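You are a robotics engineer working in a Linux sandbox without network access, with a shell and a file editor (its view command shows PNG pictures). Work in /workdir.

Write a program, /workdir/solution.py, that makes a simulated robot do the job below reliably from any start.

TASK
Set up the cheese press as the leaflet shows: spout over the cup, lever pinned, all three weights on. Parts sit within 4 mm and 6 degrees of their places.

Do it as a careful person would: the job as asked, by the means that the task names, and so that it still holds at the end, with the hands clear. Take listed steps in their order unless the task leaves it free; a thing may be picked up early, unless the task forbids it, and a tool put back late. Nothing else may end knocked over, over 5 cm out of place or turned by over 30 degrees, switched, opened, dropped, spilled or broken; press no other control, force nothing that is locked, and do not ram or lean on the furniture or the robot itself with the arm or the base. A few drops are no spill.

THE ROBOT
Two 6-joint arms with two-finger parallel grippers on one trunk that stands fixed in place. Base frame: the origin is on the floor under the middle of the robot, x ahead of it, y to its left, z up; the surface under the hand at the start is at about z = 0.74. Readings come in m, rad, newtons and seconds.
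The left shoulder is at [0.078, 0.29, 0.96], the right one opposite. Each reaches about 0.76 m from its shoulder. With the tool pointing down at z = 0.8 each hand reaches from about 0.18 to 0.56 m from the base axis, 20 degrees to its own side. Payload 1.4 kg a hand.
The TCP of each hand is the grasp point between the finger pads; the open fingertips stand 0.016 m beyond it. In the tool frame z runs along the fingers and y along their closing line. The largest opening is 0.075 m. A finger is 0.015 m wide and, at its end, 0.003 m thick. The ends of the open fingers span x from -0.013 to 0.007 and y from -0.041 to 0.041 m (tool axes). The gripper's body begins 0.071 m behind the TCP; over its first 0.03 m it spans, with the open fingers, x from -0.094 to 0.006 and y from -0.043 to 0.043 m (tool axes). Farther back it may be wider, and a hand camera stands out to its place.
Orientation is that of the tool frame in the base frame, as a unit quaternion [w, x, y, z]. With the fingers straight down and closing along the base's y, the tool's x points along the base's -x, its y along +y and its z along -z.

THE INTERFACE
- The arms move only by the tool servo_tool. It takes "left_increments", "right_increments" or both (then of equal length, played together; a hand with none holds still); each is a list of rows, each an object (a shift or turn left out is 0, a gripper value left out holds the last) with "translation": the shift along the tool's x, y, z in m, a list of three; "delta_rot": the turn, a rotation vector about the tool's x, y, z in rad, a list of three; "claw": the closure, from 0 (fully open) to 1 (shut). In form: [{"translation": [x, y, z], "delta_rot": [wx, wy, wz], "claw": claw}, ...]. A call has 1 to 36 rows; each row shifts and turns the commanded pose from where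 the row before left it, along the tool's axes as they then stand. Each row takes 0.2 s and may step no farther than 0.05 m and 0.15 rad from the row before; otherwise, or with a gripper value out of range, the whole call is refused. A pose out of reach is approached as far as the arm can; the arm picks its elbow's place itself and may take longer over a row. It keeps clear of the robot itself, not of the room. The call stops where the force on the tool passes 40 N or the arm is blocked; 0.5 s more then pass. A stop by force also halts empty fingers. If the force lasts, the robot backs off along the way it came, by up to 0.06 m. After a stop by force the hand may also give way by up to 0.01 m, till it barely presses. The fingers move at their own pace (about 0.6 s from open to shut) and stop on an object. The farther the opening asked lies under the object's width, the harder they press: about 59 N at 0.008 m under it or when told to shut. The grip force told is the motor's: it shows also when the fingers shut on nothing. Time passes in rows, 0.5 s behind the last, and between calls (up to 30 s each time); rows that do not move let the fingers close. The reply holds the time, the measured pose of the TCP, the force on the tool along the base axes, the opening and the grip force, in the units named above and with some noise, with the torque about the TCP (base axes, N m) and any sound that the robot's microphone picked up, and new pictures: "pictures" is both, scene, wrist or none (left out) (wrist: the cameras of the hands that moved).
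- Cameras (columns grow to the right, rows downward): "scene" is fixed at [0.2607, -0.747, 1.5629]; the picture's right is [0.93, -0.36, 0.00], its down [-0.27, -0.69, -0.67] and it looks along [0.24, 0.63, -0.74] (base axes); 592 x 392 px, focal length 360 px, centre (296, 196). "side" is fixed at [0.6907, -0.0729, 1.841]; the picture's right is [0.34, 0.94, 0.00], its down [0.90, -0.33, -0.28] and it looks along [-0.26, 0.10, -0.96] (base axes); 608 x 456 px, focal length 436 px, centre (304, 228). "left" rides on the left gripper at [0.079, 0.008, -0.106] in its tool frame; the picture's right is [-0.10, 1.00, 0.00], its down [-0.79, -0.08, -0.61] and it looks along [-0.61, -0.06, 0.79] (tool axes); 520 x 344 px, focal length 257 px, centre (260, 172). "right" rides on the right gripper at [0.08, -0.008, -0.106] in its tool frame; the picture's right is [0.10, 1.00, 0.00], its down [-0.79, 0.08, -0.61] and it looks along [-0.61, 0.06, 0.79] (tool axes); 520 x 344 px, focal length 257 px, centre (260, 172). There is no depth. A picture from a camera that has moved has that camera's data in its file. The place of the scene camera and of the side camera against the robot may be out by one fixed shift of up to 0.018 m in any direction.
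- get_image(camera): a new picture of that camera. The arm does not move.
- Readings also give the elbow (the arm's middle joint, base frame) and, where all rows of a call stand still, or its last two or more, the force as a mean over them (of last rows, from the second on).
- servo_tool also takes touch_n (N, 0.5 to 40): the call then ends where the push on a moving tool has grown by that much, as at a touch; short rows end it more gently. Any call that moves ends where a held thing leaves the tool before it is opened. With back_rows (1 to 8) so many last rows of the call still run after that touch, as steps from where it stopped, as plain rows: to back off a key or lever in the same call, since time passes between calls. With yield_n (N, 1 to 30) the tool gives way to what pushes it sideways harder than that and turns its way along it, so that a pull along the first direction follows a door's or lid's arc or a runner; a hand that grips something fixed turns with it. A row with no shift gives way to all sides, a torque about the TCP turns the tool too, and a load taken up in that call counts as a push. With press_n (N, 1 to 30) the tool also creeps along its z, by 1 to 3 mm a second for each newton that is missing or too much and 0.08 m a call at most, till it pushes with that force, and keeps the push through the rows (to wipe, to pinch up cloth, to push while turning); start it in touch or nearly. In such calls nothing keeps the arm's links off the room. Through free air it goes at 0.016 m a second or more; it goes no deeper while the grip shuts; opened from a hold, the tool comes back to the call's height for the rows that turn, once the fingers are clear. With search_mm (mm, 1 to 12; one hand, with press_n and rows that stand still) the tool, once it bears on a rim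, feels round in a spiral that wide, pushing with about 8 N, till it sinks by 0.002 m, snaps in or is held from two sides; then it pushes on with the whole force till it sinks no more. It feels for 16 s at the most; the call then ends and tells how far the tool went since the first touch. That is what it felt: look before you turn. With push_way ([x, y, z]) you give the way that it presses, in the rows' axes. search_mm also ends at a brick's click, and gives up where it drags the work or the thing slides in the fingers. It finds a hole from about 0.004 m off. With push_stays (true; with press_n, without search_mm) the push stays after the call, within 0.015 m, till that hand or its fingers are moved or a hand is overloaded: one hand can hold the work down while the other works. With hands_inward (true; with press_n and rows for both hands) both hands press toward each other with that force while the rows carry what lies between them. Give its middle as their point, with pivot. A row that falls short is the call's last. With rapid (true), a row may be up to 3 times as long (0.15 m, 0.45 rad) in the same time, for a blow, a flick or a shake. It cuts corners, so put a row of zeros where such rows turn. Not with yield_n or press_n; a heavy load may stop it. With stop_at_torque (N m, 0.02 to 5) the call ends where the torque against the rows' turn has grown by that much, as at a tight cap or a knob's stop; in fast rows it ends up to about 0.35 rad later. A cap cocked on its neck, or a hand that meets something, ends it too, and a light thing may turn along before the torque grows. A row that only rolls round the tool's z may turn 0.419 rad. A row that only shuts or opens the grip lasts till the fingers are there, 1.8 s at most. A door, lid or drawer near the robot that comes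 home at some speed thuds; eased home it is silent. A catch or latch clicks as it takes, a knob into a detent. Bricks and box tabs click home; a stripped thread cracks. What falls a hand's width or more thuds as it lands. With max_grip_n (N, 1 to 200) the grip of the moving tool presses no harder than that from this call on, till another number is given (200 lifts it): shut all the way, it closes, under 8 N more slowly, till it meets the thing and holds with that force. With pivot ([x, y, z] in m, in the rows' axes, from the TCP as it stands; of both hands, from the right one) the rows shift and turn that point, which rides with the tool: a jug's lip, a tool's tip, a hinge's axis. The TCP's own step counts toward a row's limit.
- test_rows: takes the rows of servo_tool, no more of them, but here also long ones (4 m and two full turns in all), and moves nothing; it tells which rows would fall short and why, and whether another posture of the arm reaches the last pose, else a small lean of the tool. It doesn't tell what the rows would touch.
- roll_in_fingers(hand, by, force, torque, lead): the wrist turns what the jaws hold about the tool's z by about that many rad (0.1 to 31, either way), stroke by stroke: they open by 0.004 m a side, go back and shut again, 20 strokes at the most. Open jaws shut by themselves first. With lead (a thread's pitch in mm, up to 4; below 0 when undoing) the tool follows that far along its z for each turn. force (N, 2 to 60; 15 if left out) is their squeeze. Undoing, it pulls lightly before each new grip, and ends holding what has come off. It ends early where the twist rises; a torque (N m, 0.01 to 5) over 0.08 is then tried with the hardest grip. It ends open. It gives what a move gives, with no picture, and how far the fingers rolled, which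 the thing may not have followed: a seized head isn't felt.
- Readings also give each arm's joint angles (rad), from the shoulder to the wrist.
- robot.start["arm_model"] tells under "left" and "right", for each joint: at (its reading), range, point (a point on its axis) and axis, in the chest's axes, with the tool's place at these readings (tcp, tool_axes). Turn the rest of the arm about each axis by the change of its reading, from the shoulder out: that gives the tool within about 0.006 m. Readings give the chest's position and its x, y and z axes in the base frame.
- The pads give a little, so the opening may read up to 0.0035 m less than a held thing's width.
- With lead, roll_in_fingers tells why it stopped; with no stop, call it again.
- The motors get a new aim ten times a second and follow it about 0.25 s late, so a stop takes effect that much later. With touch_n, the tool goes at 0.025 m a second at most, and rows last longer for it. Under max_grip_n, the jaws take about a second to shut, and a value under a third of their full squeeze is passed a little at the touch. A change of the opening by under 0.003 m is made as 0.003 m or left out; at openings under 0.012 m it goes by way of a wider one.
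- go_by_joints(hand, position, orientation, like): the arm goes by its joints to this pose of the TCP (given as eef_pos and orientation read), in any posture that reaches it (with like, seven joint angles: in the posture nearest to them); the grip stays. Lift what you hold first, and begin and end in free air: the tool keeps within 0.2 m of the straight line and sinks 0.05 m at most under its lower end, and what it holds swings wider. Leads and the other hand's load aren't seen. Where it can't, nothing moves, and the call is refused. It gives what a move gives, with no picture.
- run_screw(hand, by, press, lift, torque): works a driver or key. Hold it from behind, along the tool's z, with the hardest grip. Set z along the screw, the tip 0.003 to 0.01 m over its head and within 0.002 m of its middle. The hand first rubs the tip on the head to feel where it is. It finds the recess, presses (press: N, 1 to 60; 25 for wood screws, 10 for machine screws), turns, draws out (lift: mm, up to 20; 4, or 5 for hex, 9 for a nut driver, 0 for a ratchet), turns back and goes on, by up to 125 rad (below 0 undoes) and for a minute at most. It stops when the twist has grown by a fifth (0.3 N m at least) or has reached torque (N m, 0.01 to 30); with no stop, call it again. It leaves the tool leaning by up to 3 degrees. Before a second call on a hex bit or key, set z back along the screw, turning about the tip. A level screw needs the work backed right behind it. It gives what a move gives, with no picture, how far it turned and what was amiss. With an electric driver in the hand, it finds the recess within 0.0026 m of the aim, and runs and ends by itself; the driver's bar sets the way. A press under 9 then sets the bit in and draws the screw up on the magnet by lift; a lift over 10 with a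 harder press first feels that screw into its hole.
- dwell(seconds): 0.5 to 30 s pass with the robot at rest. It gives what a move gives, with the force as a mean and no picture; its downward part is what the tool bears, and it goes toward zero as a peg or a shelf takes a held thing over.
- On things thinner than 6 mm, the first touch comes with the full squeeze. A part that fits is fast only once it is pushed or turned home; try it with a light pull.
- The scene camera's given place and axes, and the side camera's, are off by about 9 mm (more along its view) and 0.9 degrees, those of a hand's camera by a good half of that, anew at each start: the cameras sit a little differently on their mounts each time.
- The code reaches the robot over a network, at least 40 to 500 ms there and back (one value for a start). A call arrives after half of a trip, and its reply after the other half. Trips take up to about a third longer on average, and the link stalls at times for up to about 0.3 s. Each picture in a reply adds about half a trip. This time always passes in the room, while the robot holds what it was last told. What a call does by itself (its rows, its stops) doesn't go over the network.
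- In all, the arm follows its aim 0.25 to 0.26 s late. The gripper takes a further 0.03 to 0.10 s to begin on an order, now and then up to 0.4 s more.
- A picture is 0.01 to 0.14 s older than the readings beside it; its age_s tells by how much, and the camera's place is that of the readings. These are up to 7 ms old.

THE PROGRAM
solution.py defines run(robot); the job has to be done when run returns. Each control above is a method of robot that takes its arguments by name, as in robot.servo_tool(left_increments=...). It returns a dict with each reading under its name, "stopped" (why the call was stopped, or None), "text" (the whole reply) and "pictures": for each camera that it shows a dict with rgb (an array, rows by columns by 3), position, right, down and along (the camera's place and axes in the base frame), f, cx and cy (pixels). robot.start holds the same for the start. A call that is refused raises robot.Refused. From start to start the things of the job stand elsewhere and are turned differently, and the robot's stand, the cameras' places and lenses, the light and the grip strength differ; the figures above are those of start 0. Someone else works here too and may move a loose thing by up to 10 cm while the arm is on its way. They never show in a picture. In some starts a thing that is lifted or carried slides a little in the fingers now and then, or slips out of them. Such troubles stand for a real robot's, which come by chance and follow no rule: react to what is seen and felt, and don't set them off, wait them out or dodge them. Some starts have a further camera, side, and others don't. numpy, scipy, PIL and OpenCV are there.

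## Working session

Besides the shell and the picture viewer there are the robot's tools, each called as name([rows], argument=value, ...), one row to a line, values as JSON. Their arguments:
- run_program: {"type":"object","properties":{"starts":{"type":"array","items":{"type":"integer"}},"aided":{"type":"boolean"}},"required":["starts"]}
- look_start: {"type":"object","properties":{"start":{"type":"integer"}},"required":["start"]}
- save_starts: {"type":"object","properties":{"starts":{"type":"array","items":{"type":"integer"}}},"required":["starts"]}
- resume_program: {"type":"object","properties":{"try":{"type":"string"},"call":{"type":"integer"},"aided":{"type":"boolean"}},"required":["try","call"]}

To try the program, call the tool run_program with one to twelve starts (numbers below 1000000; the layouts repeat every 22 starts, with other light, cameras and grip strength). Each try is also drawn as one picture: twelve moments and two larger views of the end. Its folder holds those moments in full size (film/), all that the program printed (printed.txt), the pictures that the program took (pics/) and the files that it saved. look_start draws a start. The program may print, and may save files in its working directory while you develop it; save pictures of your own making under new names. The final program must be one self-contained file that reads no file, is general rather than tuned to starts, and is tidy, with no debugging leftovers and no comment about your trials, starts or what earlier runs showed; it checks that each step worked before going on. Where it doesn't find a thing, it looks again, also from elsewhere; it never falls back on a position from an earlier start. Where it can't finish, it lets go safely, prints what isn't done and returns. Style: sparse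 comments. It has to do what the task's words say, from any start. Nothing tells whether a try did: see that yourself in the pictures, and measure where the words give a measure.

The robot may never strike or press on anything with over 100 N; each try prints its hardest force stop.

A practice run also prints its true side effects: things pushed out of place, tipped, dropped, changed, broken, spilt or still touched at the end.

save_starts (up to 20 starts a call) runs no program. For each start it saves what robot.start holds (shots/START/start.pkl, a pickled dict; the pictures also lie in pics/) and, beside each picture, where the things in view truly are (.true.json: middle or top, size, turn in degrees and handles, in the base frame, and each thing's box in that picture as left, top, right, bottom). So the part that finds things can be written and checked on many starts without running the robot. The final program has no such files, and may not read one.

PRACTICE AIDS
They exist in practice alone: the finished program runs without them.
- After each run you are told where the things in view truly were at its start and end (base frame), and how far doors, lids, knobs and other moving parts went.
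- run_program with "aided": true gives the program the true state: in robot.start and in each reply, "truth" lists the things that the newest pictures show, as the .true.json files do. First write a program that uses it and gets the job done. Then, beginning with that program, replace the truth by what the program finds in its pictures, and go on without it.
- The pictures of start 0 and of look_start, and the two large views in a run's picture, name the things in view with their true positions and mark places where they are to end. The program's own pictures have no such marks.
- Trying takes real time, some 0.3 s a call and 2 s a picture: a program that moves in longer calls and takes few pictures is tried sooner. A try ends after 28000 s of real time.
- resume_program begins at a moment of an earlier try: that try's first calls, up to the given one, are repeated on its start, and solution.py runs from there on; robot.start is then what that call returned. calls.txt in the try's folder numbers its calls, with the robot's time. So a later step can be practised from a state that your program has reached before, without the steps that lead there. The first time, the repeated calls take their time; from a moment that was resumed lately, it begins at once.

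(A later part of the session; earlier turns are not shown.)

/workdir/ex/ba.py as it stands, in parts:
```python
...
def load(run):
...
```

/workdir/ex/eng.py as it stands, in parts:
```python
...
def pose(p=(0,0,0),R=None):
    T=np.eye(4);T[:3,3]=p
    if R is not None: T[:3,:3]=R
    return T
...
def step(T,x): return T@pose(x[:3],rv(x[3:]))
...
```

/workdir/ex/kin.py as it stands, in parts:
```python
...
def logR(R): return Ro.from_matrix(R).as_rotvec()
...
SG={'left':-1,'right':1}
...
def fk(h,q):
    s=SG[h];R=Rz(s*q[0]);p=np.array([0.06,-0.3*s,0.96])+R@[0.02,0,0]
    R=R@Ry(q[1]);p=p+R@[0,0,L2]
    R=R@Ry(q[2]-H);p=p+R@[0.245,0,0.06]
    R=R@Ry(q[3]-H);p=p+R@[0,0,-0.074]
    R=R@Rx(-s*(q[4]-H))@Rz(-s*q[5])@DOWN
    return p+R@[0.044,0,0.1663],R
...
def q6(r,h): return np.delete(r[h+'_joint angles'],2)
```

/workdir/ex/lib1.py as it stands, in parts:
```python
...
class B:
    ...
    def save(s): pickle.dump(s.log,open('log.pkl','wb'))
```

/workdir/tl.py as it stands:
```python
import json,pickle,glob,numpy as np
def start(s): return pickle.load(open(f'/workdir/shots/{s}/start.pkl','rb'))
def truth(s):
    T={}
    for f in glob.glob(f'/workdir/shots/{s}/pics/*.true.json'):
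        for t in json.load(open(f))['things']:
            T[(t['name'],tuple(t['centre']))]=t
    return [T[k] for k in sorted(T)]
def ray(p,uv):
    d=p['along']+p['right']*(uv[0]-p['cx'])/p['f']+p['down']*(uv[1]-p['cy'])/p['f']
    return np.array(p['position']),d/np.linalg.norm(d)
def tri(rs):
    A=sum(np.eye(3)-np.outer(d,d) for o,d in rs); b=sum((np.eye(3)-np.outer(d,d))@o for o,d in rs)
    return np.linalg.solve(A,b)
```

View /workdir/v/a.png

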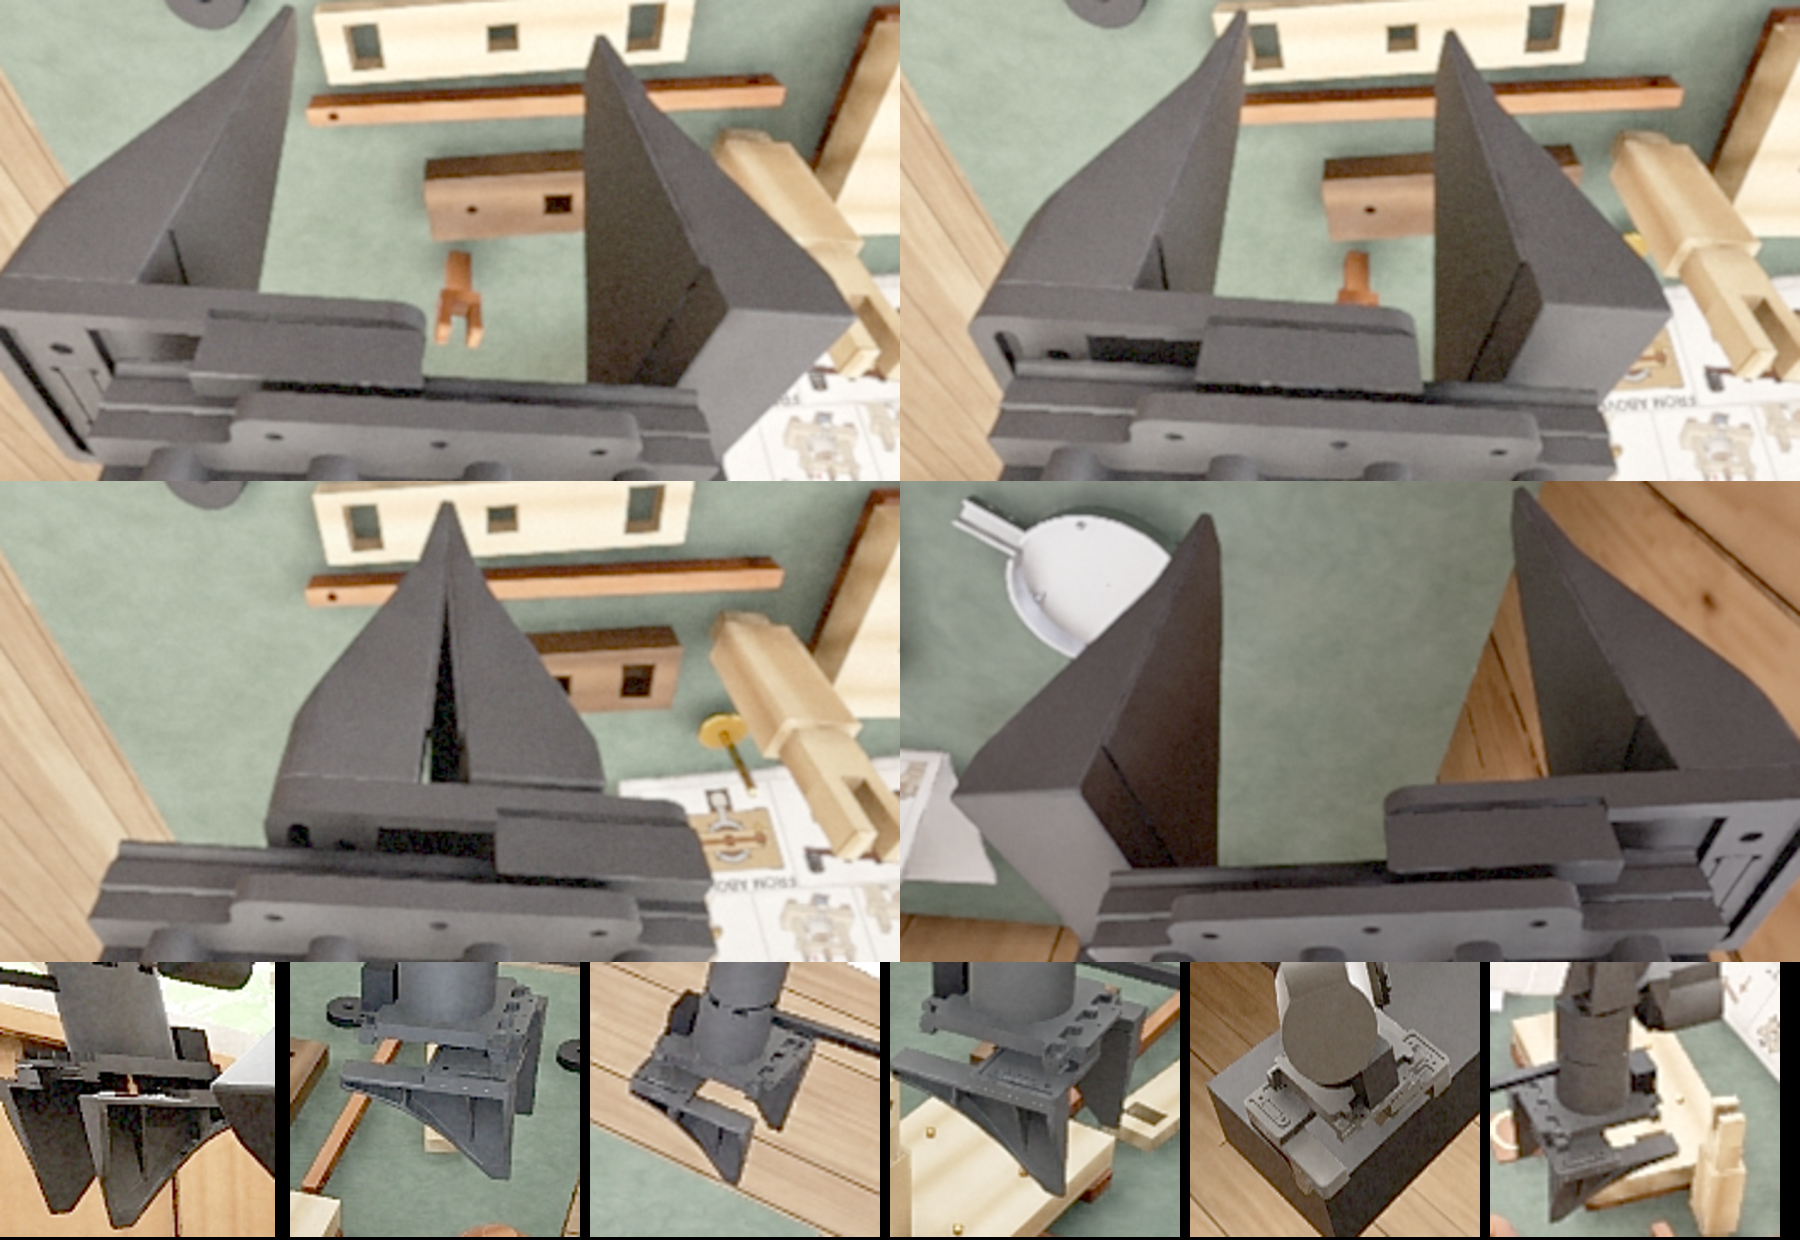

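```bash
cd /workdir; cat > ex/err3.py <<'E'
exec(open('/workdir/ex/err2.py').read().split("if __name__")[0])
CAL={}
for run in('005_start0','005_start5','005_start14'):
    A=pickle.load(open(f'ex/cam_{run}.pkl','rb'));L=pickle.load(open(f'runs/{run}/log.pkl','rb'))
    for h in SG:
        data=[d for d in A if d['h']==h];Q=np.array([q6(r,h) for t,r in L])
        def play(b):
            s=Q[0].copy();o=[]
            for q in Q: s=np.clip(s,q-b,q+b);o.append(s-q)
            return np.array(o)
        def res(x,lag=None):
            out=[];lag=play(np.abs(x[15:21])) if lag is None else lag
            for d in data:
                T=pose(*fk(h,d['q']+x[6:12]+lag[d['i']]));T[:3,3]+=x[12:15]
                E=inv(step(T@inv(d['Tt'])@d['T0'],x[:6]))@d['T'];e=np.r_[E[:3,3],logR(E[:3,:3])]
                out.append(np.linalg.cholesky(np.linalg.inv(np.linalg.inv(d['H'])+np.diag([1e-4**2]*3+[5e-4**2]*3))).T@e)
            return np.r_[np.ravel(out),x[:3]/.01,x[3:6]/.02,x[6:15]/.1,x[15:]/.003]
        s0=least_squares(lambda x:res(x,0*Q),np.zeros(21),loss='soft_l1');x=s0.x.copy();x[15:]=0.001
        s=least_squares(res,x,loss='soft_l1',x_scale=0.001)
        print(run,h,'cost %.0f -> %.0f'%(s0.cost,s.cost),'play deg',np.degrees(np.abs(s.x[15:])),'cam',s.x[:3]*1e3);CAL[run,h]=s.x
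        if run=='005_start5':
            x=s.x;lag=play(np.abs(x[15:]))
            for d in data:
                if d['tag']!='small': continue
                o=[]
                for lg in(0*lag,lag):
                    T=pose(*fk(h,d['q']+x[6:12]+lg[d['i']]));T[:3,3]+=x[12:15]
                    o.append((step(inv(pose(R=np.eye(3)))@d['T'],np.zeros(6))@inv(step(inv(d['Tt'])@d['T0'],x[:6])))[:3,3]-T[:3,3])
                if h=='right': print('   q',np.degrees(d['q']-data[16]['q']),'true-model',o[0]*1e3,o[1]*1e3)
pickle.dump(CAL,open('ex/cal.pkl','wb'))
E
python3 ex/err3.py
```

```text
005_start0 left cost 350 -> 228 play deg [0.13 0.06 0.02 0.   0.04 0.03] cam [ 1.31 -6.42 -6.08]
005_start0 right cost 302 -> 142 play deg [0.16 0.02 0.01 0.01 0.12 0.  ] cam [ 2.16 -5.61 -4.8 ]
005_start5 left cost 316 -> 201 play deg [0.13 0.07 0.04 0.03 0.1  0.02] cam [ 3.11 -0.95  9.97]
005_start5 right cost 321 -> 149 play deg [0.16 0.03 0.   0.03 0.09 0.08] cam [ 4.55  0.53 10.1 ]
   q [0. 0. 0. 0. 0. 0.] true-model [ 0.94 -0.59 -0.31] [ 0.66  0.21 -0.07]
   q [ 0.    0.11 -0.11 -0.11  0.   -0.11] true-model [-0.13 -1.04 -0.38] [-0.36 -0.31 -0.53]
   q [ 0.    0.11 -0.11 -0.11  0.    0.  ] true-model [-0.09 -1.04 -0.28] [-0.36 -0.22 -0.44]
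   q [-0.29  0.69 -0.97  0.11 -0.17 -0.11] true-model [-0.01  0.6   0.46] [ 0.16 -0.    0.22]
   q [-0.23  0.57 -0.97  0.11 -0.11 -0.11] true-model [ 0.1   0.4  -0.22] [ 0.16 -0.02 -0.07]
   q [-0.23  0.57 -0.97  0.11 -0.11 -0.11] true-model [ 0.02  0.31 -0.18] [ 0.08 -0.11 -0.03]
   q [ 0.    0.52 -0.92  0.11  0.    0.  ] true-model [ 0.5  -0.54 -0.43] [-0.02  0.14 -0.27]
   q [ 0.29  0.23 -0.4   0.11  0.11  0.29] true-model [ 0.62 -1.01 -0.55] [ 0.1  -0.33 -0.38]
   q [ 0.52  0.23 -0.29  0.11  0.23  0.4 ] true-model [ 0.2  -0.51 -0.29] [-0.32  0.16 -0.13]
   q [ 0.57  0.23 -0.29  0.17  0.23  0.46] true-model [ 0.02 -0.46 -0.49] [-0.5   0.22 -0.32]
   q [ 0.92  0.23 -0.29  0.17  0.29  0.8 ] true-model [ 0.61 -0.75  0.02] [ 0.09 -0.08  0.18]
   q [ 0.8   0.23 -0.29  0.17  0.29  0.8 ] true-model [0.32 0.12 0.08] [0.15 0.14 0.24]
   q [ 0.69  0.23 -0.29  0.17  0.29  0.8 ] true-model [0.19 0.43 0.07] [ 0.37 -0.2   0.24]
   q [ 0.57  0.11 -0.29  0.17  0.23  0.69] true-model [-0.18  1.33 -0.3 ] [ 0.24  0.23 -0.14]
   q [ 0.17 -0.11 -0.11  0.17  0.23  0.4 ] true-model [-0.75  1.24 -0.1 ] [-0.32  0.12  0.06]
   q [ 0.17 -0.11 -0.11  0.17  0.23  0.46] true-model [-0.62  1.11 -0.07] [-0.21  0.03  0.09]
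   q [ 0.17 -0.11 -0.11  0.29  0.23  0.46] true-model [-0.35  1.05 -0.23] [ 0.06 -0.03 -0.07]
   q [ 0.17 -0.11 -0.29  0.8   0.23  0.4 ] true-model [-0.22  1.43  0.05] [0.21 0.31 0.21]
   q [ 0.17 -0.11 -0.29  0.69  0.23  0.46] true-model [-0.56  1.18 -0.01] [0.09 0.23 0.23]
   q [ 0.17 -0.11 -0.29  0.69  0.23  0.4 ] true-model [-0.62  1.2  -0.03] [0.05 0.21 0.21]
   q [ 0.17 -0.11 -0.29  0.69  0.23  0.4 ] true-model [-0.37  1.04  0.09] [0.3  0.05 0.33]
   q [ 0.17 -0.17  0.52 -0.23  0.23  0.4 ] true-model [-0.47  1.19  0.16] [0.2  0.2  0.41]
005_start14 left cost 384 -> 225 play deg [0.17 0.04 0.02 0.04 0.06 0.01] cam [-3.05  2.62 -2.91]
005_start14 right cost 313 -> 216 play deg [0.11 0.01 0.   0.03 0.07 0.02] cam [ 1.21  1.88 -3.69]
```

```bash
cd /workdir; python3 - <<'E'
from PIL import Image
import numpy as np
M=Image.new('RGB',(1800,1250))
def g(s,c): return Image.fromarray((255*(np.array(Image.open(f'shots/{s}/pics/000_{c}.png').convert('RGB'))/255.)**0.6).astype(np.uint8))
M.paste(g(12,'scene').crop((0,0,450,210)).resize((900,420),Image.BICUBIC),(0,0))
M.paste(g(6,'scene').crop((270,0,592,330)).resize((644,660),Image.BICUBIC),(900,0))
M.paste(g(1,'scene').crop((270,0,592,392)).resize((644,784),Image.BICUBIC),(0,440))
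M.paste(g(13,'scene').crop((0,100,330,392)).resize((660,584),Image.BICUBIC),(700,665))
M.save('v/a.png')
E
```

```text
(no output)
```

View /workdir/v/a.png

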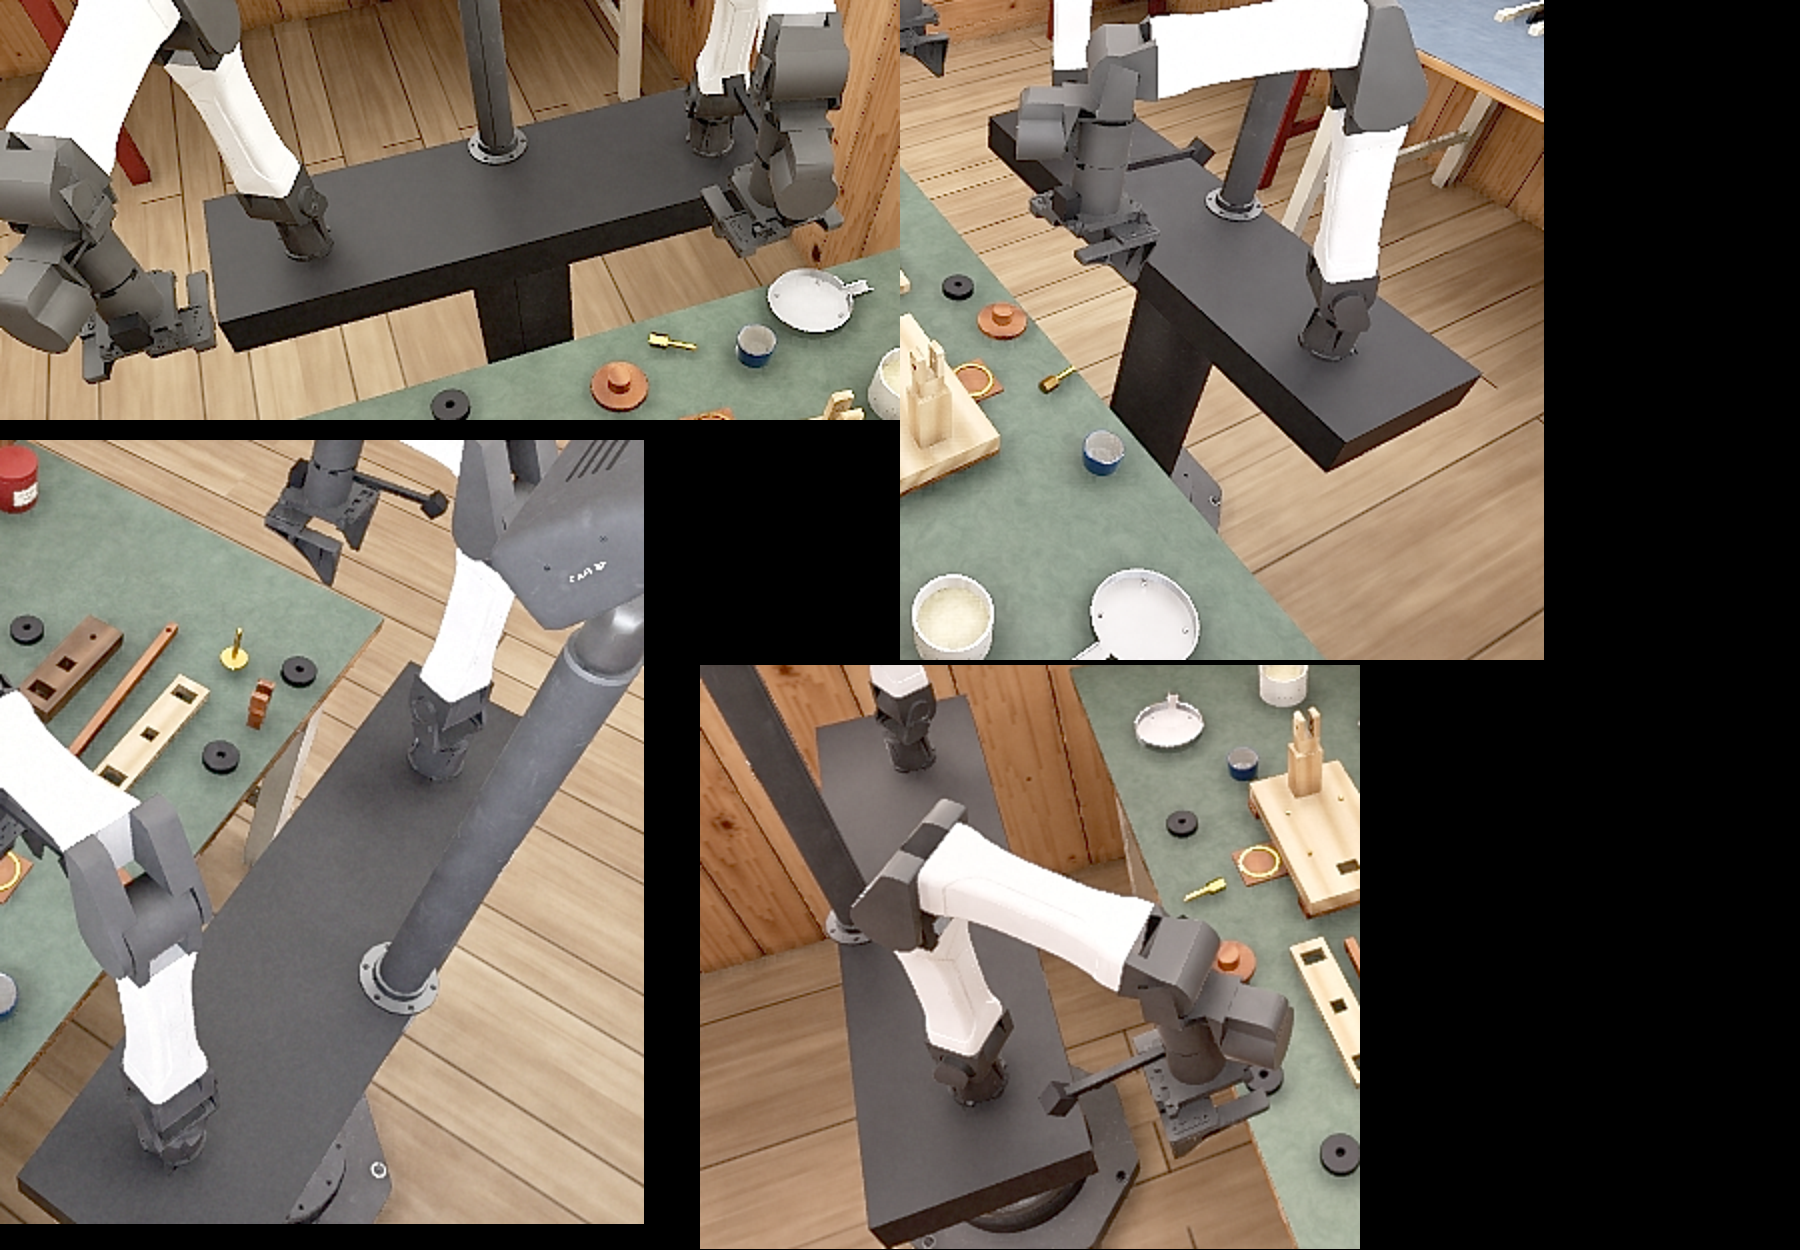

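```bash
cd /workdir
python3 - <<'E'
from tl import *
for f in('kin','eng'): exec(open(f'/workdir/ex/{f}.py').read())
np.set_printoptions(precision=3,suppress=True,linewidth=170)
S=lambda s:start(s)['pictures']['scene']
print('front right',tri([ray(S(12),(110.5,161)),ray(S(13),(196,341.5)),ray(S(6),(315,59)),ray(S(1),(475.5,111))]))
print('front right bottom',tri([ray(S(12),(118,175)),ray(S(13),(198.5,352.5))]))
print('back right',tri([ray(S(12),(102,101)),ray(S(13),(84.5,374))]))
print('front left',tri([ray(S(13),(133,115)),ray(S(6),(491,221.5)),ray(S(1),(279,368.5))]))
print('mast',tri([ray(S(12),(248,72)),ray(S(6),(437,102)),ray(S(1),(470,269))]))
# nominal camera mounts
for h in SG:
    A=[]
    for run in('005_start0','005_start5','005_start14'):
        for d in pickle.load(open(f'ex/cam_{run}.pkl','rb')):
            if d['h']==h and d['tag']=='rand': A.append(inv(pose(*fk(h,d['q'])))@d['T0'])
    A=np.array(A);M=A.mean(0);print(h,M[:3,3]*1e3,A[:,:3,3].std(0)*1e3,np.round(logR(M[:3,:3]),5).tolist(),Ro.from_matrix(M[:3,:3]).as_euler('ZYZ',degrees=True));
    print([ (A[i*16:i*16+16,:3,3].mean(0)*1e3).round(2) for i in range(3)])
    if h=='right': Mr=M
CAL=pickle.load(open('ex/cal.pkl','rb'));Tc=step(Mr,CAL['005_start14','right'][:6])
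def t3(pts,s):
    rs=[]
    for (u,v),w in zip(pts,(.0751,.049,0)):
        if u is None: continue
        d=Tc[:3,:3]@[(60+u/2.25-260)/257.3,(130+v/2.25-172)/257.3,1];rs.append((Tc[:3,3]-[0,s*w/2,0],d/np.linalg.norm(d)))
    return tri(rs)*1e3
N=(None,None)
print('tip inner',t3([(598,36),(548,31),(447,21)],1),'base inner',t3([(727,308),(643,303),(470,302)],1),'base outer',t3([(852,315),(768,310),(605,308)],1),'kink',t3([(652,100),(590,92),(486,92)],1),'k2',t3([(825,275),(748,270),(595,255)],1))
print('other: tip',t3([(292,6),(343,10),(447,21)],-1),'base inner',t3([(137,283),(235,288),(420,298)],-1),'k2',t3([(40,212),(143,205),(305,210)],-1),'plate end',t3([(424,315),(513,322),(700,335)],-1),t3([(424,385),(522,392),(712,400)],-1))
def onplane(u,v,y):
    d=Tc[:3,:3]@[(60+u/2.25-260)/257.3,(130+v/2.25-172)/257.3,1];return (Tc[:3,3]+d*(y-Tc[1,3])/d[1])*1e3
for uv in((588,52),(584,120),(586,380)): print('back edge',onplane(*uv,.0380),onplane(*uv,.040))
for uv in((296,35),(285,110),(260,288)): print('back edge-',onplane(*uv,-.0380),onplane(*uv,-.040))
L=pickle.load(open('runs/003_start0/log.pkl','rb'));print([t for _,r in L for t in r.get('truth',[]) if t['name']=='leaflet'][:1])
for run in('005_start0','005_start5','005_start14'):
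    L=pickle.load(open(f'runs/{run}/log.pkl','rb'));print([t for _,r in L for t in r.get('truth',[]) if t['name']=='leaflet'][:1],set(t['name'] for _,r in L for t in r.get('truth',[]))-set(t['name'] for t in truth(0)))
E
```

```text
front right [ 0.156 -0.418  0.843]
front right bottom [ 0.132 -0.41   0.742]
back right [-0.11  -0.404  0.81 ]
front left [0.148 0.438 0.84 ]
mast [-0.039  0.015  0.856]
left [  79.301    7.922 -106.556] [0.291 0.305 0.257] [-0.49759, -0.54694, 1.60225] [-174.477   37.758  -89.887]
[array([  79.56,    8.12, -106.68]), array([  79.2 ,    7.66, -106.46]), array([  79.15,    7.99, -106.53])]
right [  79.163   -8.063 -106.192] [0.426 0.489 0.29 ] [-0.53472, -0.48451, 1.41516] [174.381  37.814 -89.978]
[array([  78.91,   -7.55, -106.  ]), array([  79.49,   -8.31, -106.35]), array([  79.1 ,   -8.33, -106.23])]
tip inner [ 7.564 -0.443 11.072] base inner [  8.253   3.04  -63.739] base outer [  7.32   22.662 -63.056] kink [ 3.241  8.405 -8.246] k2 [  6.842  22.987 -55.068]
other: tip [ 7.757 -0.672 11.972] base inner [  9.543  -4.178 -65.307] k2 [ 10.584 -21.617 -53.644] plate end [ 10.209  33.535 -68.518] [  6.208  34.346 -75.534]
back edge [-1.923 38.    17.805] [-5.571 40.    23.504]
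back edge [-15.497  38.      5.828] [-19.75   40.     10.994]
back edge [-52.216  38.    -44.864] [-58.102  40.    -41.954]
back edge- [ -1.808 -38.     14.327] [ -7.079 -40.     22.35 ]
back edge- [-12.993 -38.     -1.966] [-18.985 -40.      5.007]
back edge- [-37.11  -38.    -35.203] [-44.655 -40.    -30.37 ]
[{'name': 'leaflet', 'centre': [0.776, -0.06, 0.873], 'size': [0.42, 0.193, 0.265], 'yaw': -86.0, 'tilt': 0, 'foot_top_z': [0.74, 1.005]}]
[{'name': 'leaflet', 'centre': [0.776, -0.06, 0.873], 'size': [0.42, 0.193, 0.265], 'yaw': -86.0, 'tilt': 0, 'foot_top_z': [0.74, 1.005]}] {'leaflet'}
[{'name': 'leaflet', 'centre': [0.795, -0.035, 0.873], 'size': [0.42, 0.193, 0.265], 'yaw': -92.0, 'tilt': 0, 'foot_top_z': [0.74, 1.005]}] {'leaflet'}
[{'name': 'leaflet', 'centre': [0.815, -0.077, 0.873], 'size': [0.42, 0.193, 0.265], 'yaw': -86.0, 'tilt': 0, 'foot_top_z': [0.74, 1.005]}] {'leaflet'}
```

```bash
cd /workdir; ls; wc -l ex/*.py
```

```text
ex
mont.py
pics
runs
shots
solution.py
src
start0
tl.py
v
   30 ex/ba.py
   48 ex/ba2.py
   29 ex/ba3.py
    7 ex/crops.py
  185 ex/eng.py
   27 ex/err.py
   26 ex/err2.py
   30 ex/err3.py
   36 ex/kin.py
   33 ex/lib0.py
   27 ex/lib1.py
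   46 ex/mod.py
   12 ex/ov.py
  536 total
```

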